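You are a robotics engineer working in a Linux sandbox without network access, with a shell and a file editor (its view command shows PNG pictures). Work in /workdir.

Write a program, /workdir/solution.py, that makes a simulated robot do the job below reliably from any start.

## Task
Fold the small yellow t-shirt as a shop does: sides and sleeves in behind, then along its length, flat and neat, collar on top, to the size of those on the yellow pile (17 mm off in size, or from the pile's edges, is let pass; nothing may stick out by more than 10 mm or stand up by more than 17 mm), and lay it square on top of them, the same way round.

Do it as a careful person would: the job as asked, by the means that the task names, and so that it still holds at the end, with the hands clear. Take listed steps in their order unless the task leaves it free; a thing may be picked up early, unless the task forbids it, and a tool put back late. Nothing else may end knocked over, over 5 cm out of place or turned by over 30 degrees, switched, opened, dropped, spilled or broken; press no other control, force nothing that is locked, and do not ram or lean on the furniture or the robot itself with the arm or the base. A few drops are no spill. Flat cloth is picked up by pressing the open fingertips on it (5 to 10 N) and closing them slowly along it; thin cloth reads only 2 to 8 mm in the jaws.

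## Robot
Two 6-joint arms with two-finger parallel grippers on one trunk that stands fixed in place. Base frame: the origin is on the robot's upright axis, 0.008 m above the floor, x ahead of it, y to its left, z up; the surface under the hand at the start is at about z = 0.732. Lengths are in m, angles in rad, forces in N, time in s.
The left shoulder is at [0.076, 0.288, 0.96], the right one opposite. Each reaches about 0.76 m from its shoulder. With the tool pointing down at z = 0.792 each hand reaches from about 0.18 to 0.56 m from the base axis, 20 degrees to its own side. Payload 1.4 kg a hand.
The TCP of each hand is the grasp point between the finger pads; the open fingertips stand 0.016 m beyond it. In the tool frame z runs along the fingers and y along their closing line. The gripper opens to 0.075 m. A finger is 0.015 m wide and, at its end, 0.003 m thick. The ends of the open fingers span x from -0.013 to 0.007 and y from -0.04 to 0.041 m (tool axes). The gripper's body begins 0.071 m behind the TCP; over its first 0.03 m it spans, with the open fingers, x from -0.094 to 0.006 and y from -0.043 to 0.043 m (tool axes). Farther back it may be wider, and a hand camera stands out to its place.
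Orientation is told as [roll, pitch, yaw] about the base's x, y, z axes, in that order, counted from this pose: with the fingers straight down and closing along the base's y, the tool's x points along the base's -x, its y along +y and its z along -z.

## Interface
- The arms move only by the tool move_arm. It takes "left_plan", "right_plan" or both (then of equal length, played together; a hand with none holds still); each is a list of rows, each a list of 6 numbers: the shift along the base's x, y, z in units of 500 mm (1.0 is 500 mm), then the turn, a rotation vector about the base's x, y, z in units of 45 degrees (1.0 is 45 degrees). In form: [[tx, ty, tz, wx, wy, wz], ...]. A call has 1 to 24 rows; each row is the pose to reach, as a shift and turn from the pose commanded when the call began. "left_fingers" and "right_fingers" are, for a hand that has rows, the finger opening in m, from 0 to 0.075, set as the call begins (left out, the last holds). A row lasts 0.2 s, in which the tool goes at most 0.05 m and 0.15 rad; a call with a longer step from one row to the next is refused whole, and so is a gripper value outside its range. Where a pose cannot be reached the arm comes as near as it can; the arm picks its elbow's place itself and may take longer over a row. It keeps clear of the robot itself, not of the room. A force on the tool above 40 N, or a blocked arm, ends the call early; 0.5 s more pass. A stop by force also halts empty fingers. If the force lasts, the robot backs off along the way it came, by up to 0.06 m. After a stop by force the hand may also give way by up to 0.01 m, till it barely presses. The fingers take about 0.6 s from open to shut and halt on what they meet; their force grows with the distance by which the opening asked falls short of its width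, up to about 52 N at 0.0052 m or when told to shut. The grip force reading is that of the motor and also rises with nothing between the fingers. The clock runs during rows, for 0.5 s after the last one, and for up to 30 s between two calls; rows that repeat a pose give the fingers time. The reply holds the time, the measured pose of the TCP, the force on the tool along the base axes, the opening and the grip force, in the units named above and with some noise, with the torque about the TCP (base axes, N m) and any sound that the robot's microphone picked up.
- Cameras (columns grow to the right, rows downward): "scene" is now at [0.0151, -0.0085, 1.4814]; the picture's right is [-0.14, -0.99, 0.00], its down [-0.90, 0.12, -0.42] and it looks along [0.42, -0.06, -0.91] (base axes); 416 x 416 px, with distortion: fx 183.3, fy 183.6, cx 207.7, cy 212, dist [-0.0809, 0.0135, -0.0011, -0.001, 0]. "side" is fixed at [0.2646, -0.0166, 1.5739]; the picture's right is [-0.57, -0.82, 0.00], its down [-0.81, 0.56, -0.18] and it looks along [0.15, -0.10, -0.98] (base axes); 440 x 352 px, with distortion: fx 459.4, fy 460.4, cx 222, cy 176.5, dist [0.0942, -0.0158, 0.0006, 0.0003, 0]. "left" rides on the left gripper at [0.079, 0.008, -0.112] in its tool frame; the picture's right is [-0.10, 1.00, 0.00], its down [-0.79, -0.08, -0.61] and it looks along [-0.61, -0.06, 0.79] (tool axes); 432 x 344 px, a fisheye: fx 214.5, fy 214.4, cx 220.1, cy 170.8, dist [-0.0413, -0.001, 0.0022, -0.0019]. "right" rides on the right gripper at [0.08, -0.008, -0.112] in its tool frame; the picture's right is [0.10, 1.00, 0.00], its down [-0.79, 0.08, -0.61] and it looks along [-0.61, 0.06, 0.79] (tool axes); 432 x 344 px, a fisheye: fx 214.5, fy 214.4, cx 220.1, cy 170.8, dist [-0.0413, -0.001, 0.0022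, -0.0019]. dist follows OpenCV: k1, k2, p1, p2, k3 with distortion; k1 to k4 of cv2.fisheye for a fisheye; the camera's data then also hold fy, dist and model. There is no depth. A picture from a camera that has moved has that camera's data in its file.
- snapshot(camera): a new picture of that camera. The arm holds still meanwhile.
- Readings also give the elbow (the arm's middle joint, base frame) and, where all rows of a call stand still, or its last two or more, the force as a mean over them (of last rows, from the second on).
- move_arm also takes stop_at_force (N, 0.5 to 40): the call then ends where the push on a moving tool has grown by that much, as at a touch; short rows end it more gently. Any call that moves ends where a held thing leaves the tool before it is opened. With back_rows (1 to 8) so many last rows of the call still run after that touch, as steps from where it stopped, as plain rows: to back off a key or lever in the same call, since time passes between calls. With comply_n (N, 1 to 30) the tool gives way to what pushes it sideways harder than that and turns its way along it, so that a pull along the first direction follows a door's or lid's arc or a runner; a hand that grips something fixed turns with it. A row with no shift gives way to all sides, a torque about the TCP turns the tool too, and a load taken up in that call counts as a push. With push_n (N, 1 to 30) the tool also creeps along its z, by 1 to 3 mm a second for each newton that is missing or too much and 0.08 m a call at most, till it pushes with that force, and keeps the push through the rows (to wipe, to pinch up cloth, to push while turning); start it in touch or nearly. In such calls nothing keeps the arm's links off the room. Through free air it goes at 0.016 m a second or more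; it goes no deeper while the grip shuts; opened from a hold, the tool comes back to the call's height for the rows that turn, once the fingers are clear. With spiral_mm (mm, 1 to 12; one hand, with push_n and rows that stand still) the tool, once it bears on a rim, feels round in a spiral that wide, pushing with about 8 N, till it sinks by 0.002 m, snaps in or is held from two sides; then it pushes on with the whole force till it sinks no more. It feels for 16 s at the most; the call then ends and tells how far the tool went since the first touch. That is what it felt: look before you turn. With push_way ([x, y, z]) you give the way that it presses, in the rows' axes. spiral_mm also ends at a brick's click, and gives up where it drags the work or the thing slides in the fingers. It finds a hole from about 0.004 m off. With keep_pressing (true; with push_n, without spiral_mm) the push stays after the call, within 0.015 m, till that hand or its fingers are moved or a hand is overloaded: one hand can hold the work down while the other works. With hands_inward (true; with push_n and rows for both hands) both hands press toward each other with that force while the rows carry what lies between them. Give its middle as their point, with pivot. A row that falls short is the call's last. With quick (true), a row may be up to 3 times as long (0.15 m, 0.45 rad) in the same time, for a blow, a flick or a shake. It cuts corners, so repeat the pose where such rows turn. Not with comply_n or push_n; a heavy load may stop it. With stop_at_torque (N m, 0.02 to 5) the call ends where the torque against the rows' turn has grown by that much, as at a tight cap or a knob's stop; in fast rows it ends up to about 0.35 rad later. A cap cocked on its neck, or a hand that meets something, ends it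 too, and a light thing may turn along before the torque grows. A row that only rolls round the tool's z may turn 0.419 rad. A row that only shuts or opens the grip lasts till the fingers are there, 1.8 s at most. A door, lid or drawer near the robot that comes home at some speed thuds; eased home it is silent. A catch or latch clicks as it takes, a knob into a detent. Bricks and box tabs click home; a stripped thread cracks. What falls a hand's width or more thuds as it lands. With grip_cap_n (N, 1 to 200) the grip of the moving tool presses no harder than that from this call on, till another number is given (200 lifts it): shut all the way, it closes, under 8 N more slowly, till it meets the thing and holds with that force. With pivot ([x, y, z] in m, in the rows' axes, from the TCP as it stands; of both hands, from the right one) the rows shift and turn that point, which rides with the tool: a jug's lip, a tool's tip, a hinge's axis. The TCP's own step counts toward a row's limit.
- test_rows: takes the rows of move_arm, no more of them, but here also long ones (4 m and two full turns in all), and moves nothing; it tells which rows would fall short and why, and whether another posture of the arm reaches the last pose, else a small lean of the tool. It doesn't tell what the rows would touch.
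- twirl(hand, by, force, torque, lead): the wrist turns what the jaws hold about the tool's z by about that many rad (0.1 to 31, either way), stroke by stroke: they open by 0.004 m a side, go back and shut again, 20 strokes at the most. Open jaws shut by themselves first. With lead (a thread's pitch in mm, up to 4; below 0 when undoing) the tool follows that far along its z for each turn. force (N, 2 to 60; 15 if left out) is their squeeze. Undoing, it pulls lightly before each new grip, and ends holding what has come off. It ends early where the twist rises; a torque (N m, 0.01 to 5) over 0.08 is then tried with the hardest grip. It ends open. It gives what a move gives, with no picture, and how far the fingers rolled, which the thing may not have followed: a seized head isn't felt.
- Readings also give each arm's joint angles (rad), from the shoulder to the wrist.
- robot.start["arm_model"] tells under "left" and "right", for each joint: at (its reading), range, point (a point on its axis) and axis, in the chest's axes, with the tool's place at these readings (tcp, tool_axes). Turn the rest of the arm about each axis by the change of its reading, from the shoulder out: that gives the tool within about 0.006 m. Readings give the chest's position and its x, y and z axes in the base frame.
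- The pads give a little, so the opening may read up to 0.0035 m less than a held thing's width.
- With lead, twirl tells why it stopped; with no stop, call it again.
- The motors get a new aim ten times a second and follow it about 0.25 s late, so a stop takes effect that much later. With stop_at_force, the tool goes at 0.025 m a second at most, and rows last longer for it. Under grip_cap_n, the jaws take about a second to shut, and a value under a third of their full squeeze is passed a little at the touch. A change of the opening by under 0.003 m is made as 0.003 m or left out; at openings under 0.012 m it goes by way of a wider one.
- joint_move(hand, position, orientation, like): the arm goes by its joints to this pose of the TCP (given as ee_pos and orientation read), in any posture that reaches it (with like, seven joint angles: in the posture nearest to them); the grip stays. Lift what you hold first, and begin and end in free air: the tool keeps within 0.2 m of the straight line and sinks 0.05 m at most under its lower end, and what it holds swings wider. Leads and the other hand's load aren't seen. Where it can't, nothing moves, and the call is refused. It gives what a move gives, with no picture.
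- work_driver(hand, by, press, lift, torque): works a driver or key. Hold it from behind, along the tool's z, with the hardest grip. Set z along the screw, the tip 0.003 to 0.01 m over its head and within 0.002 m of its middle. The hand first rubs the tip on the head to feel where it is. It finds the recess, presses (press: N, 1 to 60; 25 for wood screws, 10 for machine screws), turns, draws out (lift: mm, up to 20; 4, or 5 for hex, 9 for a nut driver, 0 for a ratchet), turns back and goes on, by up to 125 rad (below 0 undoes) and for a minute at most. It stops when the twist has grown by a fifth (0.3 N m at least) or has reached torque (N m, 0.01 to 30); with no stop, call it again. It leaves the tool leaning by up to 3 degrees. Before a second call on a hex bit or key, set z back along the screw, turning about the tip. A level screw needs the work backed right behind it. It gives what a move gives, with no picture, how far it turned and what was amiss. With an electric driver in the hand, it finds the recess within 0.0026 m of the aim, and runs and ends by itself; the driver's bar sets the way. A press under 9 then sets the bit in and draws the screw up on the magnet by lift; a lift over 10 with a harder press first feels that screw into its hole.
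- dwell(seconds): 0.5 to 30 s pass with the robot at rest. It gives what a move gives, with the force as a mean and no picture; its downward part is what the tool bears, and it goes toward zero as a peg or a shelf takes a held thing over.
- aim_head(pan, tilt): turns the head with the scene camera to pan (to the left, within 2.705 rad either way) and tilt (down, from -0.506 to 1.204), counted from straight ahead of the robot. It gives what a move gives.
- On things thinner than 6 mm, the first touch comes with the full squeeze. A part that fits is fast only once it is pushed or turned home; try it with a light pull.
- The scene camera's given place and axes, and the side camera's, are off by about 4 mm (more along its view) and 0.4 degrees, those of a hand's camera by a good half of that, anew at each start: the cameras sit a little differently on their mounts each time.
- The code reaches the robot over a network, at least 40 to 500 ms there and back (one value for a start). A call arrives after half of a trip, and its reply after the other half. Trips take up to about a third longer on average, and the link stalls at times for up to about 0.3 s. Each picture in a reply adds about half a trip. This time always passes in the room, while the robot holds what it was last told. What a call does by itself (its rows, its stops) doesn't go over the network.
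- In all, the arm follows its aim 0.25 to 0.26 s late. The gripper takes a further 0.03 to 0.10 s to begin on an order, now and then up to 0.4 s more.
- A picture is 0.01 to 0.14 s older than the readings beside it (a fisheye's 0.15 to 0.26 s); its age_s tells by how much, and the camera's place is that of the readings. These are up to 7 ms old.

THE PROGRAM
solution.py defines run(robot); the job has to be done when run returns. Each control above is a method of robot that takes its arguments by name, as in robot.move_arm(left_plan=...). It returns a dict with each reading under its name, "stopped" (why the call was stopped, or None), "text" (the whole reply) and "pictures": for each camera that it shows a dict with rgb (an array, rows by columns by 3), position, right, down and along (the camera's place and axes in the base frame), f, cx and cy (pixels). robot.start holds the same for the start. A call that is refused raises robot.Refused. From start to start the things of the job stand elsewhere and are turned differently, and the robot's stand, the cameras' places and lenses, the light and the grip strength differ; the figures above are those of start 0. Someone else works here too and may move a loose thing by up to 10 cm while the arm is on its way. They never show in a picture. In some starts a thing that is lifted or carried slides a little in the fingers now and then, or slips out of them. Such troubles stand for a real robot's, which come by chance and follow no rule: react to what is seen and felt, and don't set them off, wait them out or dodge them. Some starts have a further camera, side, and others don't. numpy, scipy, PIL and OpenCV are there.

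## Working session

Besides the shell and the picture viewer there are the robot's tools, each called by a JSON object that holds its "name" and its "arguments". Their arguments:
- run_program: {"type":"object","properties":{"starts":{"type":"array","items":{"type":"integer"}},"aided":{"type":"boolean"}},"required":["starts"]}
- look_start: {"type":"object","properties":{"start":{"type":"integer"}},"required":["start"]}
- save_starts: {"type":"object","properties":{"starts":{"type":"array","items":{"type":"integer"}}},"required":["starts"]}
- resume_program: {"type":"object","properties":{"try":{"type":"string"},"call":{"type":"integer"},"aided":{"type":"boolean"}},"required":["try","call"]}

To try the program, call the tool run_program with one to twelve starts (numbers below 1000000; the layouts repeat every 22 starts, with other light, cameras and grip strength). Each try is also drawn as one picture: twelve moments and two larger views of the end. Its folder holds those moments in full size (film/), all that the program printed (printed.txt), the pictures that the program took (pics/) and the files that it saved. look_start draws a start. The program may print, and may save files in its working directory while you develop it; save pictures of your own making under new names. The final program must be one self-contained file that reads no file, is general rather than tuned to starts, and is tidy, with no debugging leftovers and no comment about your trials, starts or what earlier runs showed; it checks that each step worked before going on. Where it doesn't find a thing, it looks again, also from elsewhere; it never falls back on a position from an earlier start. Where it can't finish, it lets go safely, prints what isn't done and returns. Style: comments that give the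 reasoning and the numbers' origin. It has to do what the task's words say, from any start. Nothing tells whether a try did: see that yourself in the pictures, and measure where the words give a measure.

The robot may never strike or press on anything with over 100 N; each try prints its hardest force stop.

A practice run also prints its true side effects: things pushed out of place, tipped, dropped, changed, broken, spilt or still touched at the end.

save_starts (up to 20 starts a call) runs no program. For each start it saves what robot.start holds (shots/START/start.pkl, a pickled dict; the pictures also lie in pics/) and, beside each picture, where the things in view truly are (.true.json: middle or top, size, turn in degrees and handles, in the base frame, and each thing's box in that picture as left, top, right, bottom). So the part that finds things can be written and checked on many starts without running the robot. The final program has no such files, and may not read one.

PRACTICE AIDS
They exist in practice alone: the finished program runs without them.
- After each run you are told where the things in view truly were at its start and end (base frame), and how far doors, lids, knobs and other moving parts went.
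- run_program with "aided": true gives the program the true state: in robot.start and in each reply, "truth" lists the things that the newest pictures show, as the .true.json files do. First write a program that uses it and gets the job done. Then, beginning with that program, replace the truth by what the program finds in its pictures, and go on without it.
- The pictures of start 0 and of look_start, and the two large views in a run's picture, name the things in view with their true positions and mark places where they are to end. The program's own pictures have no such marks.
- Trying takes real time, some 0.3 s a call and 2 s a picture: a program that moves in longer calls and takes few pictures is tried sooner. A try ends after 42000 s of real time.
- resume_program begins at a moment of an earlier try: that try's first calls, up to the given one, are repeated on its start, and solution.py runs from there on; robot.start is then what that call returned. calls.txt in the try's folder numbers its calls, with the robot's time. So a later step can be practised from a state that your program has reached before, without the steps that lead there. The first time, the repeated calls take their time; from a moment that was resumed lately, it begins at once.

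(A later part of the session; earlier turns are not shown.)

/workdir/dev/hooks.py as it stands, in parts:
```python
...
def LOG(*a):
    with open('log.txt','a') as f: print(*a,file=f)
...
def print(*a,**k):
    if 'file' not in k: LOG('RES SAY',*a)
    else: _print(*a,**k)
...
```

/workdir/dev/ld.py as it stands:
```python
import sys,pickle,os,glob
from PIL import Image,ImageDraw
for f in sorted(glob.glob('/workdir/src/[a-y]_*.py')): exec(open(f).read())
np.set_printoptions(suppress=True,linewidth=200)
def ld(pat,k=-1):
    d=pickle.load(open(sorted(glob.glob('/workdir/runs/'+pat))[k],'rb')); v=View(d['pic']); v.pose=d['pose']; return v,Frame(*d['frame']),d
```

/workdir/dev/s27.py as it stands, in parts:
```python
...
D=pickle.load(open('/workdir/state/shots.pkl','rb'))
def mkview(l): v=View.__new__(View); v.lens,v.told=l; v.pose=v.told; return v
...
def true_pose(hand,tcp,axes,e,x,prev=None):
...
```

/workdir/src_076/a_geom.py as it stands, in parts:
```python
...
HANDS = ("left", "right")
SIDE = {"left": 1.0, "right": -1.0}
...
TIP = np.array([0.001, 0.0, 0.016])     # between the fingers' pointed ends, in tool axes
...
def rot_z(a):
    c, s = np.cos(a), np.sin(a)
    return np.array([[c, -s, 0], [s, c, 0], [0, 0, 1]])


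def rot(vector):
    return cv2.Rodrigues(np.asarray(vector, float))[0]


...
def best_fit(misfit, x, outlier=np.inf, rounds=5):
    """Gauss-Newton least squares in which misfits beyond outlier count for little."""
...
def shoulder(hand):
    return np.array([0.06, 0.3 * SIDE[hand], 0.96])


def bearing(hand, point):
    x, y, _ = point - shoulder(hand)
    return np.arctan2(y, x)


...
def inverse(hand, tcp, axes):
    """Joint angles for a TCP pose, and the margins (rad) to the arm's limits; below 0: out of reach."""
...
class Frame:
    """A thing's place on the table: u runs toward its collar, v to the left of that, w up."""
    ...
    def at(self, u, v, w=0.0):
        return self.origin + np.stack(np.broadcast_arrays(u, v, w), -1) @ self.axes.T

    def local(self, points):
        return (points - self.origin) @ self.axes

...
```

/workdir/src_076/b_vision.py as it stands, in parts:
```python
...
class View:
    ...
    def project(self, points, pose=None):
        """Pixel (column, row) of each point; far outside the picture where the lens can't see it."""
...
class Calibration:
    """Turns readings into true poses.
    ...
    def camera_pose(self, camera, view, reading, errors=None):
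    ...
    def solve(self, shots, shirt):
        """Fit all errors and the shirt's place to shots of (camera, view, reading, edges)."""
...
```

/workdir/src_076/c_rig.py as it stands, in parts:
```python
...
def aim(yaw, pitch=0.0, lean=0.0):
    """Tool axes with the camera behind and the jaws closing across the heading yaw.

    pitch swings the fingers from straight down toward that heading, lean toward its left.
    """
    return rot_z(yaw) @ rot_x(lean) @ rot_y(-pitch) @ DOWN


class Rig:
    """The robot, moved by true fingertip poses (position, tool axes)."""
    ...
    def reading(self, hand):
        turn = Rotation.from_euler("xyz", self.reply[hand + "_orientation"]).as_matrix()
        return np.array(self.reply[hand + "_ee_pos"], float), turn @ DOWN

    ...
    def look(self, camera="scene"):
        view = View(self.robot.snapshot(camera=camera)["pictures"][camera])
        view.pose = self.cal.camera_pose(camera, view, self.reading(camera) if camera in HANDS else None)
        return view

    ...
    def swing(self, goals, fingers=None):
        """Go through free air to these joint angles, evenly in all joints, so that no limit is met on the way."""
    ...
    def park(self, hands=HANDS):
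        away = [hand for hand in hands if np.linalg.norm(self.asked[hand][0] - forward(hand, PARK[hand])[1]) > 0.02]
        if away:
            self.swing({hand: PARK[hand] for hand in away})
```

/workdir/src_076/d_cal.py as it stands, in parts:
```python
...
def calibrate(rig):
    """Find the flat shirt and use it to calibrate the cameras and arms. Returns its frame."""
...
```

```bash
cd /workdir && python3 dev/s34.py 078 | head -30; cat > dev/s37.py <<'E'
__name__='x'
exec(open('/workdir/dev/s27.py').read())
LIN=pickle.load(open('/workdir/state/lin.pkl','rb'))
idx=list(range(10))+list(range(10,28))+list(range(10+N,28+N))
def fit2(L,mean,C,w=1.0):
    x0,r,J=L; x0=x0[idx]; J=J[:,idx]
    from scipy.linalg import block_diag
    P=block_diag(np.eye(4)*1e-6,np.diag(np.array(Calibration.HEAD_SPREAD)**-2.0),np.linalg.inv(C[0]),np.linalg.inv(C[1])); m=np.r_[x0[:4],np.zeros(6),mean[0],mean[1]]
    H=w*J.T@J+P; d=-np.linalg.solve(H,w*J.T@r+P@(x0-m)); x=x0+d
    return x,np.linalg.inv(H),np.sum((r+J@d)**2),len(r)
cal=Calibration()
def tipat(x,h,pose):
    e=x[10:28] if h=='left' else x[28:46]; t,a=cal.true_pose(h,*pose,e); return Frame(*x[:4]).local(t+a@TIP)
def poses(h):
    s=SIDE[h]; return [(np.array([0.61,0.07*s,0.76]),aim(-s*0.9,0.65)),(np.array([0.21,0.07*s,0.78]),aim(-s*1.9,0.65))]
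C0=np.diag(np.array(Calibration.ARM_SPREAD)**2); Z=np.zeros(18)
if 'go' in sys.argv:
  for k,L in LIN.items():
    x,S,chi,n=fit2(L,(Z,Z),(C0,C0)); x6=fit2(L,(Z,Z),(C0,C0),6.0)[0]; out=[]
    for h in HANDS:
        p=poses(h)[0]; t=tipat(x,h,p); G=np.stack([(tipat(x+s,h,p)-t)/1e-6 for s in 1e-6*np.eye(46)],1)
        out+=[np.sqrt(np.diag(G@S@G.T))*1e3,(tipat(x6,h,p)-t)*1e3]
    if k[1]==0: print(k,'%.0f/%d'%(chi,n),(x[:2]*1e3).round(),*out)
E
python3 dev/s37.py go
```

```text
_start13 left [425.  60.  13.] [-0.9   0.01 -0.76] [-0.37  1.21  0.9   0.36 -0.39  0.46]
_start13 right [423. -62.   7.] [ 0.9  -0.01 -0.67] [ 0.28  1.1   1.11  0.34  0.33 -0.46]
_start15 left [422.  63.   8.] [-0.9   0.01 -0.67] [-0.38  1.22  0.92  0.4  -0.32  0.43]
_start15 right [421. -61.   7.] [ 0.91 -0.   -0.67] [ 0.29  1.13  1.1   0.33  0.36 -0.5 ]
_start16 left [421.  63.   7.] [-0.9   0.   -0.67] [-0.23  1.36  0.63  0.7  -0.5   0.77]
_start16 right [420. -61.   7.] [ 0.9  -0.   -0.66] [ 0.45  1.19  1.    0.3   0.14 -0.19]
_start19 left [420.  62.   8.] [-0.91  0.01 -0.66] [-0.34  1.24  0.85  0.49 -0.36  0.52]
_start19 right [420. -62.   7.] [ 0.9  -0.   -0.66] [ 0.33  1.13  1.06  0.35  0.31 -0.42]
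_start28 left [425.  62.   8.] [-0.9  -0.   -0.67] [-0.24  0.99  1.32  0.25 -0.35  0.48]
_start28 right [423. -64.  10.] [ 0.9  -0.   -0.67] [ 0.43  1.24  0.82  0.49  0.32 -0.45]
_start35 left [422.  67.  12.] [-0.9   0.   -0.71] [-0.38  1.18  0.94  0.39 -0.35  0.44]
_start35 right [424. -63.   6.] [ 0.9  -0.01 -0.67] [ 0.27  1.08  1.14  0.34  0.35 -0.49]
_start37 left [421.  64.   8.] [-0.9   0.   -0.67] [-0.38  1.24  0.87  0.44 -0.32  0.44]
_start37 right [420. -64.   6.] [ 0.9   0.   -0.67] [ 0.28  1.12  1.12  0.33  0.35 -0.49]
8_start4 left [422.  61.   9.] [-0.9   0.01 -0.67] [-0.38  1.28  0.75  0.51 -0.33  0.46]
8_start4 right [420. -61.   8.] [ 0.9  -0.   -0.67] [ 0.29  1.13  1.07  0.36  0.35 -0.48]
8_start5 left [420.  65.   7.] [-0.9   0.01 -0.66] [-0.36  1.19  0.94  0.43 -0.34  0.48]
8_start5 right [421. -62.   6.] [ 0.9  -0.   -0.67] [ 0.31  1.11  1.11  0.33  0.33 -0.45]
8_start6 left [422.  62.   8.] [-0.9   0.   -0.68] [-0.28  0.98  1.42  0.12 -0.26  0.34]
8_start6 right [424. -60.  12.] [ 0.89 -0.01 -0.75] [ 0.39  1.29  0.79  0.44  0.44 -0.55]
rt776767 left [423.  66.  13.] [-0.89  0.01 -0.74] [-0.36  1.22  0.94  0.33 -0.38  0.46]
rt776767 right [423. -67.   6.] [ 0.9  -0.   -0.67] [ 0.27  1.12  1.14  0.29  0.34 -0.47]
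8_start9 left [421.  62.   7.] [-0.91  0.01 -0.66] [-0.26  1.07  1.21  0.31 -0.4   0.57]
8_start9 right [421. -62.   8.] [ 0.9  -0.   -0.67] [ 0.43  1.15  1.06  0.31  0.26 -0.35]
(0, 0) 214/2804 [264. -73.] [0.6 0.7 0.6] [ 0.2 -0.1 -0.2] [0.5 0.7 0.5] [ 0.1 -0.2 -0.2]
(1, 0) 462/2579 [276. 120.] [0.6 0.6 0.6] [ 0.3  0.1 -0.1] [0.7 0.8 0.8] [-0.3 -0.  -0.4]
(2, 0) 208/2819 [269.  60.] [0.6 0.7 0.6] [ 0.1 -0.  -0.2] [0.6 0.7 0.6] [-0.1  0.1 -0.2]
(3, 0) 233/2735 [246.  36.] [0.5 0.6 0.6] [ 0.1  0.  -0.1] [0.6 0.7 0.6] [-0.2 -0.  -0.1]
(4, 0) 178/2266 [204. -15.] [0.6 0.7 0.8] [ 0.2 -0.1 -0.3] [0.7 0.7 0.7] [-0.1 -0.1  0. ]
(5, 0) 230/2284 [220. -26.] [0.8 0.8 0.9] [ 0.  -0.  -0.3] [0.7 0.7 0.7] [ 0.  -0.  -0.1]
(6, 0) 184/2789 [347. 110.] [0.6 0.6 0.6] [0.  0.1 0. ] [0.7 0.8 0.7] [-0.1 -0.  -0.1]
(7, 0) 361/2642 [232. 128.] [0.6 0.7 0.6] [0.2 0.4 0.1] [0.7 0.8 0.8] [-0.6  0.1 -0.6]
(8, 0) 249/2750 [249.  52.] [0.5 0.6 0.6] [-0.2  0.   0. ] [0.6 0.7 0.6] [ 0.1  0.  -0.2]
(9, 0) 273/2126 [180.  61.] [0.7 0.8 0.8] [ 0.2  0.3 -0. ] [0.8 0.9 1. ] [-0.2 -0.2 -0.1]
(10, 0) 181/2765 [331.  77.] [0.6 0.5 0.6] [0.3 0.  0.1] [0.7 0.7 0.9] [-0.3 -0.  -0.2]
(11, 0) 211/2700 [213. -25.] [0.6 0.7 0.7] [-0.   0.1 -0.1] [0.5 0.7 0.6] [-0.1 -0.1 -0.1]
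(12, 0) 183/2857 [293. -98.] [0.7 0.7 0.7] [ 0.   0.1 -0.1] [0.6 0.6 0.6] [ 0.1 -0.1 -0. ]
(13, 0) 276/2749 [265.   7.] [0.6 0.7 0.6] [0.2 0.5 0. ] [0.5 0.6 0.6] [ 0.1  0.1 -0.1]
(14, 0) 171/2855 [297. -67.] [0.7 0.7 0.6] [-0.   0.  -0.1] [0.6 0.7 0.5] [-0.  -0.1 -0.1]
(15, 0) 198/2761 [282. -69.] [0.7 0.8 0.7] [ 0.   0.  -0.1] [0.6 0.6 0.6] [-0.  -0.2  0.2]
(16, 0) 239/2556 [215. 132.] [0.6 0.7 0.6] [-0.2  0.2  0. ] [0.7 0.8 0.9] [-0.2 -0.3 -0.2]
(17, 0) 196/2697 [237. 110.] [0.6 0.7 0.6] [-0.   0.1  0.1] [0.7 0.7 0.7] [ 0.   0.2 -0.3]
(18, 0) 241/2813 [270.  47.] [0.5 0.6 0.6] [ 0.1  0.1 -0. ] [0.6 0.7 0.6] [-0.2 -0.1 -0.1]
(19, 0) 237/2735 [220.  11.] [0.6 0.7 0.6] [ 0.   0.1 -0.1] [0.6 0.7 0.6] [-0.2 -0.1 -0. ]
(20, 0) 189/2536 [234. 204.] [0.9 0.8 0.7] [ 0.2  0.1 -0. ] [0.9 1.  1. ] [-0.1  0.2 -0.5]
(21, 0) 223/2804 [266. 128.] [0.5 0.7 0.5] [ 0.1 -0.  -0.3] [0.6 0.7 0.7] [ 0.2  0.  -0.1]
```

```bash
cd /workdir && grep -E '^len|RES (sight|gap|shoulders)' runs/078_start13/log.txt | sed -n 1,40p | cut -c1-200; cat > dev/s38.py <<'E'
__name__='x'
exec(open('/workdir/dev/s27.py').read())
np.set_printoptions(precision=2)
for L in map(int,sys.argv[1:]):
  for T in D[L][:1]:
    cal=Calibration(); cal.errors=T['errors']; F=Frame(*T['S'])
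    print('L',L,*[(T['errors'][h]*1e3).round().astype(int) for h in HANDS],sep='\n')
    for c,v,rd,(local,found,across) in T['shots']:
        if c=='scene': continue
        v=mkview(v); p,A=cal.camera_pose(c,v,rd); tip=cal.true_pose(c,*rd)[0]
        def mis(x): R=rot(x[3:]); return np.sum((v.project(F.at(*local.T),(tip+x[:3]+R@(p-tip),R@A))-found)*across,1)
        x,r=best_fit(mis,np.zeros(6))
        print(c[0],len(r),'rms %.2f -> %.2f'%(mis(np.zeros(6)).std(),r.std()),(x*1e3).round().astype(int),'q',inverse(c,*rd)[0],'%.3f'%inverse(c,*rd)[1][-1])
E
python3 dev/s38.py 13 6
```

```text
RES sight [-2 0] 62
RES gap 3.0 [3]
RES sight [-10 -10] 48
RES gap 2.9 [10]
len      t=104.5 rt=435 l tip=[184.   66.3  81.9] lag=[-0.2 -0.8  2. ] [0.3 0.1 0.1] F=[-0.8, 0.9, 0.4] gap=74.9 gf=0.1 m=0.45 
len      t=104.5 rt=435 r tip=[139.7 -56.   81.5] lag=[ 1.1 -0.2  1.5] [-0.2  0.2 -0.3] F=[0.9, 0.5, 2.1] gap=75.0 gf=0.0 m=0.78 
len      t=106.5 rt=440 l tip=[184.3  67.1  16.6] lag=[ 0.4 -0.2  1.8] [ 0.3  0.1 -0.1] F=[2.5, -0.6, 0.4] gap=74.9 gf=0.2 m=0.63 
len      t=106.5 rt=440 r tip=[139.9 -55.8  17.6] lag=[ 1.3 -0.2  2.6] [-0.1  0.1 -0.3] F=[-0.8, -0.3, 2.3] gap=75.0 gf=0.1 m=0.69 
len      t=108.7 rt=468 l tip=[184.5  66.1   9.3] lag=[ 0.2 -1.3 -5.7] [-0.4  0.2  0. ] F=[0.9, 0.2, 5.6] gap=74.9 gf=0.0 m=0.65 
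len      t=108.7 rt=468 r tip=[141.2 -51.3   7.6] lag=[ 3.7  3.4 -7.3] [ 0.9 -0.6  0.2] F=[-1.8, -1.8, 6.9] gap=75.0 gf=0.0 m=0.69 
len      t=111.1 rt=501 l tip=[135.   53.8   9.3] lag=[ 13.6 -10.8  -7.6] [-3.3 -2.6 -0.1] F=[4.6, 0.0, 6.8] gap=74.7 gf=0.1 m=0.95 
len      t=111.1 rt=501 r tip=[125.2 -63.9   7.6] lag=[12.1 13.9 -6.7] [ 4.2 -2.5  0.5] F=[3.1, 1.6, 8.2] gap=74.7 gf=0.0 m=0.66 
len      t=113.1 rt=522 l tip=[135.5  55.2  78.6] lag=[ 0.9  1.  -0.7] [ 0.2  0.1 -0.1] F=[0.2, -0.3, -2.7] gap=74.9 gf=0.1 m=0.95 
len      t=113.1 rt=522 r tip=[125.5 -64.6  72.5] lag=[ 0.2 -0.7 -5.2] [-0.2  0.1 -0.1] F=[1.2, 1.1, -2.9] gap=75.0 gf=0.1 m=0.74 
len      t=118.8 rt=525 l tip=[-249.6  482.   227. ] lag=[ 0.3 -0.7 -1.1] [-0.1 -0.3  0.1] F=[0.0, 0.3, -2.0] gap=74.9 gf=0.0 m=0.24 
len      t=118.8 rt=525 r tip=[  56.2 -599.9  212.1] lag=[-1.1  0.3  1. ] [ 0.3 -0.4  0.3] F=[1.2, -2.6, -1.1] gap=75.0 gf=0.0 m=0.23 
len      t=125.0 rt=529 l tip=[418.9  83.7  70.8] lag=[ 0.  -1.3  0.8] [0.2 0.1 0.2] F=[-0.9, 0.0, 0.5] gap=43.9 gf=0.0 m=0.09 
len      t=125.0 rt=529 r tip=[420.6 -84.5  69.9] lag=[ 1.9  0.4 -0.1] [ 0.1  0.2 -0.3] F=[-3.5, -0.4, 0.1] gap=44.0 gf=0.1 m=0.67 
len      t=127.0 rt=535 l tip=[420.5  64.5  15. ] lag=[ 1.7 -0.6  2.9] [-0.1 -0.2 -0.1] F=[-2.8, 2.5, 2.0] gap=43.9 gf=0.5 m=0.09 
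len      t=127.0 rt=535 r tip=[419.1 -63.8  13.2] lag=[0.4 1.2 1.2] [-0.1 -0.1  0.1] F=[-4.4, -1.9, 1.6] gap=44.0 gf=0.0 m=0.71 
len      t=128.8 rt=557 l tip=[425.2  60.3  12.5] lag=[ 6.1 -5.1 -0.4] [-1.5 -1.3 -0.4] F=[-6.6, 3.5, 6.0] gap=44.0 gf=0.0 m=0.09 
len      t=128.8 rt=557 r tip=[423.1 -61.6   6.8] lag=[ 4.2  2.9 -5. ] [ 0.4 -1.   0.2] F=[-0.3, -0.6, 6.0] gap=44.0 gf=0.1 m=0.71 
len      t=135.9 rt=662 l tip=[429.1  56.6  11.7] lag=[ 9.8 -9.  -2. ] [-2.5 -2.4 -0.3] F=[-0.6, 0.3, 7.4] gap=2.3 gf=51.6 m=0.10 
len      t=135.9 rt=662 r tip=[424.8 -55.3   6.1] lag=[ 6.   8.6 -5.7] [ 2.  -1.5  0.8] F=[-4.7, -1.0, 7.6] gap=3.0 gf=14.6 m=0.71 
RES gap 2.3 3.0 [12 6]
len      t=137.3 rt=682 l tip=[419.5  62.9  19.7] lag=[ 0.6 -2.2 -5.5] [-0.7  0.   0.1] F=[11.5, -5.5, -1.8] gap=2.3 gf=52.0 m=0.10 
len      t=137.3 rt=682 r tip=[418.8 -62.2  20.7] lag=[ 0.2  2.7 -4.4] [0.3 0.1 0.2] F=[-0.4, -0.7, -1.6] gap=2.9 gf=13.7 m=0.63 
RES shoulders 436 pull 55 [202 -8]
len      t=139.1 rt=705 l tip=[472.   60.9  70.8] lag=[-1.9 -3.8  1. ] [-0.9  0.9 -0.3] F=[8.5, -5.2, -1.6] gap=2.2 gf=51.6 m=0.09 
len      t=139.1 rt=705 r tip=[475.4 -60.9  73.9] lag=[1.6 3.9 4. ] [ 0.5 -0.3  0.2] F=[-5.4, -0.4, -0.5] gap=2.9 gf=13.7 m=0.09 
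len      t=142.6 rt=757 l tip=[55.  63.9 38.2] lag=[ 1.6 -2.9  4. ] [-0.6 -0.4 -0.3] F=[0.8, 0.0, 1.7] gap=2.2 gf=52.1 m=0.81 
len      t=142.6 rt=757 r tip=[ 59.8 -61.3  32. ] lag=[4.7 1.2 3. ] [ 0.3 -0.4  0.1] F=[0.2, -0.2, 2.9] gap=2.7 gf=13.3 m=0.54 
RES gap 6.8 [6]
L
13
[ -3  -3  -1  -7   3   1 -24  -4   0  14  -5  19   6 -16 -76 -34  49  24]
[  2   0   0  -6   0   4  23  -1  -6  11 -19   8  22  11  77 -20   0  11]
l 167 rms 0.46 -> 0.39 [ 1  0  1  0  5 -1] q [-0.5   0.54  1.22  1.23 -0.    0.01] 0.606
l 103 rms 0.70 -> 0.47 [ 2  0 -2 -3  5  9] q [-0.38  0.83  1.22  0.73  0.13  0.54] 0.603
l 144 rms 0.47 -> 0.41 [ 1 -1 -1 -1  1 -1] q [-0.34  0.37  1.89  0.87 -0.29  1.11] 1.662
l 115 rms 0.58 -> 0.36 [ 0  0  1 -4 -2 -4] q [-0.77  0.8   1.27  1.06  0.21  0.12] 0.666
l 112 rms 1.67 -> 0.44 [12 -1 -1  4 18  5] q [-0.68  1.    0.87  0.8   0.09 -0.36] 0.252
l 121 rms 0.42 -> 0.20 [-2  0 -1  2 -8 -4] q [-1.08  0.89  1.06  1.17  0.1  -1.04] 0.428
l 97 rms 0.56 -> 0.32 [-2  2  2 -6  6  1] q [-0.93 -0.03  2.45  0.34  0.16 -0.88] 2.835
l 140 rms 0.48 -> 0.21 [ 0  3  0 -5  3  1] q [-0.48 -0.13  2.32  0.64 -0.12  0.04] 2.553
r 151 rms 0.48 -> 0.31 [-1 -2  0  9 -3 -1] q [0.32 0.53 1.3  1.16 0.   0.01] 0.706
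r 70 rms 0.66 -> 0.32 [-1 -1  2  1  5 -2] q [ 0.23  0.69  1.42  0.52 -0.13 -0.54] 0.868
r 149 rms 0.41 -> 0.30 [ 1  1 -1  1 -1  2] q [ 0.19  0.25  2.04  0.69  0.31 -1.09] 1.942
r 132 rms 0.59 -> 0.29 [ 3 -2  1  4  6  1] q [ 0.65  0.69  1.42  0.88 -0.2  -0.09] 0.865
r 85 rms 0.98 -> 0.48 [ -5   8  -3 -30 -22 -32] q [ 0.54  0.85  1.12  0.55 -0.09  0.36] 0.489
r 162 rms 0.46 -> 0.36 [-1  0  1  2  1  5] q [ 0.96  0.78  1.22  0.97 -0.1   1.08] 0.606
r 158 rms 0.42 -> 0.36 [-1 -1  0  6 -2  1] q [ 0.87 -0.12  2.5   0.24 -0.2   0.96] 2.957
r 170 rms 0.41 -> 0.34 [ 0 -1  0  1 -1 -1] q [ 0.38 -0.28  2.41  0.53  0.11  0.01] 2.760
L
6
[ -3   0   0  -3   4   1  -1   2  -2   3 -12   1  13   4 -30 -13 -20  13]
[  0   1   0  -2   1  -1 -11   2  -1  -2 -23  -3  28  -5 -52  -4   8  18]
l 161 rms 0.47 -> 0.37 [ 0  2  2 -5  3  2] q [-0.1   0.52  1.25  1.22 -0.   -0.  ] 0.641
l 104 rms 0.63 -> 0.46 [ 3  1 -2 -6  9  6] q [0.01 0.75 1.31 0.65 0.13 0.58] 0.727
l 148 rms 0.52 -> 0.44 [ 1 -1  0  3  1  0] q [ 0.05  0.3   1.94  0.82 -0.29  1.13] 1.763
l 113 rms 0.55 -> 0.31 [ 1  1  1 -4 -2 -1] q [-0.4   0.75  1.32  1.01  0.21  0.14] 0.727
l 108 rms 0.75 -> 0.36 [ 3 -5 -3 13 -2 14] q [-0.3   0.92  0.99  0.71  0.1  -0.32] 0.360
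l 140 rms 0.46 -> 0.39 [-1  1  1 -2  0 -5] q [-0.7   0.82  1.13  1.1   0.11 -1.02] 0.505
l 144 rms 0.31 -> 0.28 [-2  0  0 -1 -2  0] q [-0.59 -0.1   2.47  0.34  0.18 -0.89] 2.887
l 148 rms 0.47 -> 0.28 [-1  1 -1  0 -3  1] q [-0.12 -0.22  2.35  0.63 -0.11  0.05] 2.613
r 151 rms 0.44 -> 0.19 [-1  0 -1  3 -3  3] q [0.52 0.52 1.27 1.19 0.   0.01] 0.675
r 162 rms 0.45 -> 0.27 [ 0  0 -1  6 -2 -2] q [ 0.39  0.77  1.27  0.7  -0.11 -0.57] 0.669
r 156 rms 0.35 -> 0.24 [-1  1 -1 -1 -5  1] q [ 0.36  0.33  1.91  0.87  0.31 -1.13] 1.689
r 89 rms 0.36 -> 0.30 [ 0 -1 -2  6 -6  3] q [ 0.8   0.76  1.29  1.06 -0.19 -0.14] 0.688
r 132 rms 0.58 -> 0.43 [ 3  0  0 -1  5 -2] q [ 0.7   0.97  0.89  0.79 -0.06  0.33] 0.269
r 60 rms 0.37 -> 0.25 [ 0 -1  0  5  1  4] q [ 1.1   0.85  1.08  1.16 -0.08  1.01] 0.444
r 173 rms 0.34 -> 0.26 [ 2 -2 -2  8 -1  4] q [ 0.97 -0.09  2.44  0.37 -0.14  0.87] 2.820
r 135 rms 0.38 -> 0.24 [-1  0  0 -2 -2 -5] q [ 0.51 -0.17  2.32  0.66  0.14 -0.06] 2.544
```

```bash
cd /workdir && cat > dev/s39.py <<'E'
__name__='x'
exec(open('/workdir/dev/s27.py').read())
np.set_printoptions(precision=2)
R_=[]
for L in sorted(D):
  for T in D[L]:
    cal=Calibration(); cal.errors=T['errors']; F=Frame(*T['S'])
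    for c,v,rd,(local,found,across) in T['shots']:
        if c=='scene': continue
        q,m=inverse(c,*rd)
        if m[-1]>0.42: continue
        v=mkview(v); p,A=cal.camera_pose(c,v,rd); tip=cal.true_pose(c,*rd)[0]
        def mis(x): R=rot(x[3:]); return np.r_[np.sum((v.project(F.at(*local.T),(tip+x[:3]+R@(p-tip),R@A))-found)*across,1),x[3:]/0.003]
        x,r=best_fit(mis,np.zeros(6))
        R_.append((m[-1],L,c[0],len(r),mis(np.zeros(6)).std(),r.std(),(np.r_[x[:3]@rot_z(q[0]),x[3:]@rot_z(q[0])]*1e3).round().astype(int),round(T['errors'][c][6]*1e3),round(T['errors'][c][14]*1e3),q))
for r in sorted(R_,key=lambda r:r[0])[:70]: print('%.2f L%d %s n%d %.2f %.2f'%r[:6],*r[6:])
E
python3 dev/s39.py
```

```text
0.22 L13 l n114 1.75 0.68 [ 8  6 -2 -7  9  5] -25 -78 [-0.68  1.01  0.83  0.83  0.09 -0.36]
0.23 L4 r n82 0.67 0.44 [ 3 -1 -2 -1  5 -3] -15 -69 [ 0.62  1.    0.84  0.81 -0.09  0.33]
0.23 L15 r n88 0.76 0.51 [ 5  0 -2 -2  5 -2] -16 -71 [ 0.38  0.98  0.84  0.83 -0.08  0.35]
0.25 L13 l n115 1.65 0.63 [ 8  5 -2 -5  9  4] -24 -76 [-0.68  1.    0.87  0.8   0.09 -0.36]
0.26 L15 r n90 0.71 0.54 [ 2  0 -1 -3  5 -3] -12 -70 [ 0.4   0.97  0.88  0.8  -0.08  0.35]
0.27 L14 l n112 0.80 0.63 [ 1 -1  0  3  5  7] -8 -39 [-0.61  0.96  0.89  0.79  0.09 -0.38]
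0.27 L6 r n135 0.57 0.45 [ 2 -2 -1  2  3 -1] -11 -52 [ 0.7   0.97  0.89  0.79 -0.06  0.33]
0.28 L14 r n107 0.71 0.46 [ 3  2 -2 -5  1 -4] -5 -25 [ 0.51  0.95  0.9   0.77 -0.07  0.35]
0.28 L1 r n127 0.65 0.50 [ 1 -2  0  4  5 -1] -3 -26 [ 0.79  0.95  0.9   0.77 -0.09  0.36]
0.28 L6 r n134 0.63 0.52 [ 1 -1 -1  2  3 -2] -16 -53 [ 0.71  0.98  0.9   0.75 -0.06  0.32]
0.28 L4 r n82 0.55 0.45 [ 2  0 -1 -1  4 -2] -12 -68 [ 0.63  0.97  0.9   0.78 -0.09  0.34]
0.29 L3 r n97 0.65 0.51 [ 4  0 -1 -2  5 -1] -9 -44 [ 0.67  0.97  0.92  0.75 -0.1   0.35]
0.29 L14 l n109 0.88 0.64 [0 0 0 1 6 7] -7 -40 [-0.62  0.94  0.92  0.77  0.09 -0.38]
0.30 L7 l n76 0.58 0.34 [ 1  1 -2  1  1 -1] -11 -79 [-0.38  0.97  0.92  0.75  0.11 -0.32]
0.30 L18 r n119 0.85 0.55 [ 2 -1  0  1  9  0] -12 -41 [ 0.7   0.96  0.92  0.75 -0.04  0.41]
0.30 L19 r n87 0.73 0.56 [ 4  0 -2 -1  6 -3] -6 -31 [ 0.65  0.93  0.92  0.75 -0.13  0.32]
0.30 L9 r n90 0.74 0.59 [ 1  0 -1 -2  5 -3] -1 -20 [ 0.79  0.94  0.92  0.74 -0.1   0.35]
0.30 L3 r n99 0.74 0.60 [ 1  0  0 -3  5 -3] -7 -43 [ 0.68  0.95  0.93  0.76 -0.11  0.34]
0.31 L1 r n129 0.60 0.50 [ 1 -2 -1  3  4 -1] -5 -18 [ 0.8   0.94  0.94  0.73 -0.09  0.36]
0.31 L12 l n124 0.63 0.50 [ 2  2  0 -4  6  1] 0 -20 [-0.7   0.92  0.94  0.75  0.06 -0.36]
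0.32 L19 r n86 0.85 0.52 [ 4 -1 -1 -2  7 -2] -6 -29 [ 0.67  0.94  0.95  0.72 -0.12  0.32]
0.32 L18 r n121 0.63 0.50 [ 2 -2  0  2  6 -1] -9 -39 [ 0.7   0.95  0.95  0.73 -0.04  0.42]
0.32 L9 r n88 0.76 0.63 [ 1  0 -1 -3  5 -3] 1 -19 [ 0.8   0.92  0.95  0.73 -0.1   0.36]
0.33 L7 l n79 0.77 0.48 [-1  2 -1  0 -3 -2] -11 -76 [-0.4   0.95  0.96  0.73  0.11 -0.33]
0.33 L10 r n137 0.50 0.47 [ 2 -1  0  1  4  0] -6 -37 [ 0.77  0.95  0.96  0.71 -0.09  0.36]
0.34 L0 r n94 0.69 0.47 [ 4  1 -2 -3  5 -3] 1 -7 [ 0.56  0.93  0.97  0.7  -0.12  0.37]
0.34 L10 r n135 0.52 0.48 [ 1 -1  0  1  3  1] -6 -32 [ 0.79  0.94  0.97  0.7  -0.1   0.37]
0.34 L6 l n108 0.86 0.57 [ 3  0 -1  5  4  6] -5 -21 [-0.3   0.95  0.97  0.69  0.09 -0.32]
0.34 L0 r n97 0.67 0.47 [ 3  1 -2 -4  3 -4] 1 -7 [ 0.55  0.91  0.97  0.71 -0.11  0.37]
0.34 L16 r n97 0.82 0.64 [ 2 -1  0 -1  7 -2] 8 17 [ 0.82  0.9   0.97  0.69 -0.14  0.35]
0.35 L14 r n111 0.72 0.50 [ 3  1 -1 -6  2 -4] -3 -29 [ 0.53  0.92  0.98  0.71 -0.07  0.35]
0.35 L12 r n95 0.70 0.51 [ 4  1 -2 -4  4 -4] -1 -29 [ 0.4   0.91  0.98  0.71 -0.11  0.38]
0.35 L9 l n74 0.87 0.59 [-2  1 -1  1 -3 -3] 6 19 [-0.61  0.89  0.98  0.69  0.12 -0.34]
0.35 L5 r n81 0.58 0.48 [ 3  0 -2 -2  5 -2] 0 -15 [ 0.6   0.9   0.99  0.71 -0.08  0.34]
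0.36 L2 r n109 0.83 0.60 [ 0  0  0 -2  6 -6] 8 15 [ 0.67  0.89  0.99  0.69 -0.07  0.31]
0.36 L16 r n99 0.89 0.66 [ 1  0  0 -1  8 -3] 9 28 [ 0.81  0.91  0.99  0.66 -0.14  0.35]
0.36 L6 l n111 0.75 0.51 [ 3 -1 -2  4  3  6] -1 -30 [-0.3   0.92  0.99  0.71  0.1  -0.32]
0.37 L21 r n100 0.83 0.65 [ 2 -1  0  0  7 -3] 0 -4 [ 0.7   0.91  1.    0.69 -0.1   0.45]
0.37 L21 r n100 0.83 0.61 [ 1 -1  0  0  7 -3] 0 -4 [ 0.71  0.91  1.    0.69 -0.11  0.45]
0.37 L5 r n82 0.64 0.56 [ 1  0 -1 -3  4 -2] 1 -17 [ 0.58  0.91  1.    0.69 -0.08  0.33]
0.37 L20 r n137 0.53 0.46 [ 0 -1  0  2  2  0] 11 39 [ 0.93  0.91  1.    0.64 -0.11  0.32]
0.37 L2 r n107 0.82 0.65 [ 0  0  0 -2  5 -6] 8 15 [ 0.67  0.89  1.    0.68 -0.06  0.32]
0.37 L16 l n76 0.51 0.34 [ 0  1 -1  2  1 -1] 1 -17 [-0.52  0.89  1.    0.7   0.08 -0.33]
0.37 L2 l n95 0.68 0.51 [ 4 -1 -2  3  6  4] 4 -4 [-0.51  0.9   1.01  0.68  0.07 -0.35]
0.38 L20 r n143 0.55 0.45 [ 0 -1  0  2  3  1] 13 35 [ 0.95  0.91  1.01  0.64 -0.11  0.32]
0.38 L12 r n92 0.60 0.45 [ 3  1 -2 -3  5 -3] -2 -28 [ 0.43  0.93  1.01  0.66 -0.11  0.37]
0.38 L11 l n92 0.83 0.58 [ 3  1 -2  3  7  3] 2 -5 [-0.74  0.92  1.02  0.66  0.11 -0.4 ]
0.38 L15 l n122 0.62 0.49 [ 3  2  0 -3  7  0] 12 45 [-0.75  0.87  1.02  0.67  0.04 -0.32]
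0.38 L13 l n129 0.53 0.38 [-2 -1  1  1 -2 -4] -25 -78 [-1.07  0.89  1.02  1.21  0.11 -1.04]
0.39 L2 l n94 0.70 0.53 [ 4 -1 -2  3  6  4] 3 -1 [-0.51  0.88  1.02  0.68  0.07 -0.34]
0.39 L15 r n154 0.51 0.43 [-1  0  1  3 -1  4] -16 -71 [ 0.78  0.87  1.02  1.21 -0.09  1.03]
0.39 L7 r n116 0.77 0.57 [-2  1  0 -2  2 -6] 6 12 [ 0.85  0.9   1.02  0.65 -0.07  0.31]
0.39 L12 l n124 0.71 0.53 [ 2  3  0 -4  6  2] -3 -23 [-0.7   0.92  1.02  0.67  0.06 -0.35]
0.39 L11 l n90 0.79 0.52 [ 4  1 -2  2  8  2] 2 -6 [-0.71  0.91  1.02  0.66  0.11 -0.4 ]
0.39 L7 r n122 0.65 0.47 [ 0 -1  0  3  5 -1] 6 12 [ 0.83  0.9   1.02  0.65 -0.07  0.32]
0.39 L9 l n70 1.33 0.42 [-4  2 -1  1 -2 -2] 7 24 [-0.61  0.88  1.03  0.66  0.12 -0.34]
0.40 L5 l n95 0.65 0.52 [ 2  0 -1  2  5  2] 10 20 [-0.72  0.88  1.03  0.64  0.09 -0.33]
0.40 L8 r n99 0.90 0.66 [ 0 -1  0 -2  6 -4] 9 29 [ 0.7   0.88  1.03  0.65 -0.12  0.37]
0.40 L15 r n161 0.42 0.38 [0 0 1 2 1 3] -12 -70 [ 0.8   0.87  1.04  1.19 -0.09  1.04]
0.41 L14 l n139 0.46 0.41 [ 0  0  1 -1  1 -2] -8 -39 [-1.01  0.85  1.04  1.18  0.1  -1.07]
0.41 L3 l n90 0.76 0.51 [ 3  0 -2  4  7  1] 9 28 [-0.57  0.89  1.04  0.62  0.06 -0.37]
0.41 L0 l n98 0.74 0.58 [ 3  1 -1  0  6  4] 17 69 [-0.7   0.86  1.05  0.61  0.12 -0.34]
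0.41 L4 r n125 0.56 0.45 [-1  1  0  0 -2  5] -15 -69 [ 1.02  0.87  1.05  1.18 -0.1   1.02]
0.41 L19 l n90 0.78 0.50 [ 4  1 -2  2  6  3] 11 33 [-0.69  0.86  1.05  0.64  0.09 -0.3 ]
0.42 L16 l n77 0.51 0.28 [ 0  1 -1  2  0 -1] 1 -16 [-0.52  0.89  1.05  0.65  0.08 -0.33]
```

```bash
cd /workdir && cat > dev/var_far.py <<'E'
def far_q(hand,swing,margin,pitch,height,roll,table):
    lo,hi=0.3,0.8
    for _ in range(30):
        r=(lo+hi)/2; arm=Frame(*shoulder(hand)[:2],table,swing); A=aim(swing,pitch)@rot_z(roll); q,m=inverse(hand,arm.at(r,0,height),A)
        lo,hi=(r,hi) if m[-1]>margin else (lo,r)
    return q
def main(robot):
    rig=Rig(robot); rig.park(); F=calibrate(rig); out=[]
    for h in HANDS:
        s=SIDE[h]; b=bearing(h,F.at(0.23,0))
        for sw,pitch,roll,ms in ((0.35,0.3,1.3,(0.8,0.5,0.3,0.2,0.1,0.05)),(0.3,0.65,1.7,(0.05,0.1,0.15,0.2,0.3,0.5,0.8))):
            for m in ms:
                q=far_q(h,b+s*sw,m,pitch,0.14,s*roll,rig.cal.table)
                try: rig.swing({h:q})
                except Trouble as e: LOG('T',e)
                v=rig.look(h); out.append((h,m,pitch,v.lens,rig.reading(h),rig.reply[h+'_joint angles'],rig.reply[h+'_elbow']))
        rig.park([h])
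    pickle.dump(dict(out=out,F=(*F.origin,F.yaw),errors=rig.cal.errors,table=rig.cal.table),open('far.pkl','wb'))
def after(rig): pass
E
sed -n 200,309p src/g_place.py; dev/mk.sh dev/var_far.py
```

```text
        along, aside = middle + [CREEP, 0.0] + AXLE * (drawbar(askew - 0.2 * (askew - before) - 0.03) - drawbar(0.0))
        # A look places the axle no better than reckoning on from the last one does (5 mm), so both count alike.
        aside = aside if reckoned is None else (aside + reckoned) / 2
        NOTE("at", np.array([along, aside]) * 1e3, np.degrees(askew))
        if along > 0.02:
            # The axle is steered for its line half of the way ahead, as it drifts aside while it hangs off the pile.
            # A wide swing back bunches the cloth, so the slant shrinks by 0.3 rad a step toward the goal.
            step, widest = min(along - 0.012, 0.028), min(0.95, 0.15 + 11 * along)
            turn = np.clip(np.arctan2(aside + lead, max(along / 2, 0.034)), -widest, widest)
        elif turn == 0.0 and along < 0.006 and abs(askew) < 0.06:
            break
        else:
            turn = 0.0 if turn in (LAST_SLANT, 0.0) else LAST_SLANT
            step = max(along - SWING_DRAG * (abs(askew - turn) + turn), 0.0)
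        turn, hitch, path = first_plan(stride, turn * np.array([1.0, 0.8, 0.6, 0.3]))     # as wide as the arm reaches
        before, reckoned = askew, aside - step * np.sin(turn)
    return place(hitch, turn), True


def lay_on_pile(rig, frame):
    packet = None
    rig.face(rig.pile.at(0.1, 0.2))
    for _ in range(TRIES):
        if packet is None:
            packet = bring_beside_pile(rig, frame)
            # The outer fingertip comes down 6 mm beyond the corner, which is rounded by 3 percent.
            grip = (-0.97 * np.array([packet.length, packet.widths[0]]) / 2
                    + INWARD * (CORNER_OPENING / 2 * np.cos(CORNER_LEAN) - 0.006))
            corner = packet.frame.moved(*grip)
        poses = [corner_pose(rig, corner, *step) for step in ((0.09, LOOSE), (0.016, CORNER_GIVE), (0.03, LOOSE))]
        # Under 2.5 mm, the jaws hold only the upper half.
        if (approach(rig, rig.look(), poses[0], CORNER_OPENING)
                and pinch(rig, *poses, CORNER_OPENING, 0.0025) is not None):
            TAG("drag", rig.pile.moved(-0.22, 0))
            corner, arrived = draw_onto_pile(rig, corner, grip, packet.emblem)
            if arrived:
                release(rig, lambda way, up: corner_pose(rig, corner.moved(*(-way * INWARD)), DRAW_HEIGHT + up),
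                        way=0.03, opening=0.03)
            let_go(rig, ["right"])
            if arrived or np.linalg.norm(rig.pile.local(corner.origin)[:2] - grip) < 0.02:
                return
        frame = Frame(*corner.at(*-grip)[:2], rig.cal.table, corner.yaw)
        if np.linalg.norm(rig.pile.local(frame.origin)[:2]) > 0.19:     # still on the table: begin again
            packet = None
        else:
            emblem = find_print(look_from_above(rig, corner), corner.moved(*(packet.emblem - grip), w=0.015))
            if emblem:
                corner = Frame(*emblem.origin[:2], rig.pile.origin[2], corner.yaw).moved(*(grip - packet.emblem))
    raise Trouble("the folded shirt could not be held by its corner")


def pat_flat(rig):
    """Press once near each corner: the pinches and the fold's ends leave puffs there of up to 6 mm."""
    def pose(spot, height, give):
        return {"right": rig.ease("right", rig.pile.at(*spot, height), (rig.pile.yaw, 0.0, 0.0), give)}

    # With the jaws 5 cm apart, the fingertips stay 25 mm from the edges, which could curl up and catch on them.
    NOTE("top", TOP(rig))
    for spot in ((-0.083, -0.04), (-0.083, 0.04), (0.067, 0.04), (0.067, -0.04)):
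        over, down = pose(spot, 0.08, LOOSE), pose(spot, 0.018, LEVEL)
        rig.travel(over, fingers=0.05)
        if not rig.go(down):
            rig.stay(down, 4, **SHOVE)
        rise(rig, over)
        NOTE("top", TOP(rig))
    rig.park()


def inspect(rig):
    """Measure the shirt on the pile against the task's tolerance, and say how it lies."""
    TAG("laid", rig.pile.moved(-0.22, 0))
    packet = measure_packet(look_from_above(rig, rig.pile), rig.pile)
    size, wanted = np.array([packet.length, packet.widths.max()]), np.ptp(FOLDED, axis=0)
    halves = np.array([[-1, -1], [-1, 1], [1, -1], [1, 1]]) / 2
    corners = packet.frame.at(halves[:, 0] * packet.length, halves[:, 1] * packet.widths.repeat(2))
    off = abs(rig.pile.local(corners)[:, :2] - halves * wanted).max()
    print(f"The shirt measures {1e3 * size[1]:.0f} x {1e3 * size[0]:.0f} mm, those of the pile "
          f"{1e3 * wanted[1]:.0f} x {1e3 * wanted[0]:.0f} mm; its edges are within {1e3 * off:.0f} mm of theirs.")
    if max(off, *abs(size - wanted)) > TOLERANCE:
        raise Trouble("its size or its place is farther off than is let pass")


# ---------------------------------------------------------------------------
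# The job
# ---------------------------------------------------------------------------

def run(robot):
    rig = Rig(robot)
    to_do = ["folding the sides in", "folding along the length", "laying the shirt square on the pile"]
    try:
        rig.park()
        shirt = calibrate(rig)
        find_pile(rig)
        for side in (-1, 1):
            shirt = fold_side(rig, shirt, side)
        to_do.pop(0)
        packet = fold_length(rig, shirt)
        to_do.pop(0)
        lay_on_pile(rig, packet)
        TAG("pat", rig.pile)
        pat_flat(rig)
        inspect(rig)
        print("Done.")
    except Exception as why:        # whatever has gone wrong, the hands must not be left on the cloth
        NOTE("FAIL", TRACE())
        print(f"Not done: {', '.join(to_do)} ({why}).")
        try:
            let_go(rig, HANDS)
        except (Trouble, robot.Refused) as why:
            print(f"The hands could not be taken clear ({why}).")
```

{"name": "run_program", "arguments": {"starts": [13,6,0,15], "aided": true}}

```text
start 13: the program ran to its end; ended at 71 s after 58 calls; force stops 0; side effects: none; picture: runs/079_start13/film.png
truly, at the start (base frame, m): small yellow t-shirt middle [0.483, -0.062, 0.75], its own corners (two of the hem, then the upper outer ends) [[0.211, -0.15, 0.75], [0.313, 0.167, 0.75], [0.669, 0.144, 0.751], [0.515, -0.337, 0.751]], the middle of its top edge [0.676, -0.124, 0.75], 100% lying open; folded yellow t-shirt middle [0.396, -0.555, 0.779], turned -128.0 degrees; folded yellow t-shirt middle [0.405, -0.553, 0.758], turned -131.0 degrees
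truly, at the end (base frame, m): small yellow t-shirt middle [0.483, -0.062, 0.75], its own corners (two of the hem, then the upper outer ends) [[0.211, -0.15, 0.75], [0.313, 0.167, 0.75], [0.669, 0.144, 0.751], [0.515, -0.337, 0.751]], the middle of its top edge [0.676, -0.124, 0.75], 100% lying open; folded yellow t-shirt middle [0.396, -0.555, 0.779], turned -128.0 degrees; folded yellow t-shirt middle [0.405, -0.553, 0.758], turned -131.0 degrees

start 6: the program ran to its end; ended at 61 s after 57 calls; force stops 0; side effects: none; picture: runs/079_start6/film.png
truly, at the start (base frame, m): small yellow t-shirt middle [0.57, 0.146, 0.737], its own corners (two of the hem, then the upper outer ends) [[0.367, -0.055, 0.736], [0.315, 0.274, 0.737], [0.643, 0.413, 0.737], [0.722, -0.085, 0.737]], the middle of its top edge [0.77, 0.178, 0.736], 100% lying open
truly, at the end (base frame, m): small yellow t-shirt middle [0.57, 0.146, 0.737], its own corners (two of the hem, then the upper outer ends) [[0.367, -0.055, 0.736], [0.315, 0.274, 0.737], [0.643, 0.413, 0.737], [0.722, -0.085, 0.737]], the middle of its top edge [0.77, 0.178, 0.736], 100% lying open

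start 0: the program ran to its end; ended at 67 s after 58 calls; force stops 0; side effects: none; picture: runs/079_start0/film.png
truly, at the start (base frame, m): small yellow t-shirt middle [0.489, -0.038, 0.734], its own corners (two of the hem, then the upper outer ends) [[0.285, -0.237, 0.733], [0.235, 0.092, 0.734], [0.564, 0.229, 0.735], [0.641, -0.27, 0.735]], the middle of its top edge [0.689, -0.007, 0.733], 100% lying open; folded yellow t-shirt middle [0.349, -0.512, 0.763], turned -117.0 degrees; folded yellow t-shirt middle [0.358, -0.51, 0.742], turned -119.0 degrees
truly, at the end (base frame, m): small yellow t-shirt middle [0.489, -0.038, 0.734], its own corners (two of the hem, then the upper outer ends) [[0.285, -0.237, 0.733], [0.235, 0.092, 0.734], [0.564, 0.229, 0.735], [0.641, -0.27, 0.735]], the middle of its top edge [0.689, -0.007, 0.733], 100% lying open; folded yellow t-shirt middle [0.349, -0.512, 0.763], turned -117.0 degrees; folded yellow t-shirt middle [0.358, -0.51, 0.742], turned -119.0 degrees

start 15: the program ran to its end; ended at 65 s after 58 calls; force stops 0; side effects: none; picture: runs/079_start15/film.png
truly, at the start (base frame, m): small yellow t-shirt middle [0.507, -0.111, 0.736], its own corners (two of the hem, then the upper outer ends) [[0.248, -0.232, 0.735], [0.31, 0.096, 0.735], [0.667, 0.115, 0.736], [0.572, -0.381, 0.736]], the middle of its top edge [0.706, -0.149, 0.735], 100% lying open; folded yellow t-shirt middle [0.356, -0.585, 0.764], turned -126.0 degrees; folded yellow t-shirt middle [0.365, -0.582, 0.743], turned -129.0 degrees
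truly, at the end (base frame, m): small yellow t-shirt middle [0.507, -0.111, 0.736], its own corners (two of the hem, then the upper outer ends) [[0.248, -0.232, 0.735], [0.31, 0.096, 0.735], [0.667, 0.115, 0.736], [0.572, -0.381, 0.736]], the middle of its top edge [0.706, -0.149, 0.735], 100% lying open; folded yellow t-shirt middle [0.356, -0.585, 0.764], turned -126.0 degrees; folded yellow t-shirt middle [0.365, -0.582, 0.743], turned -129.0 degrees
```

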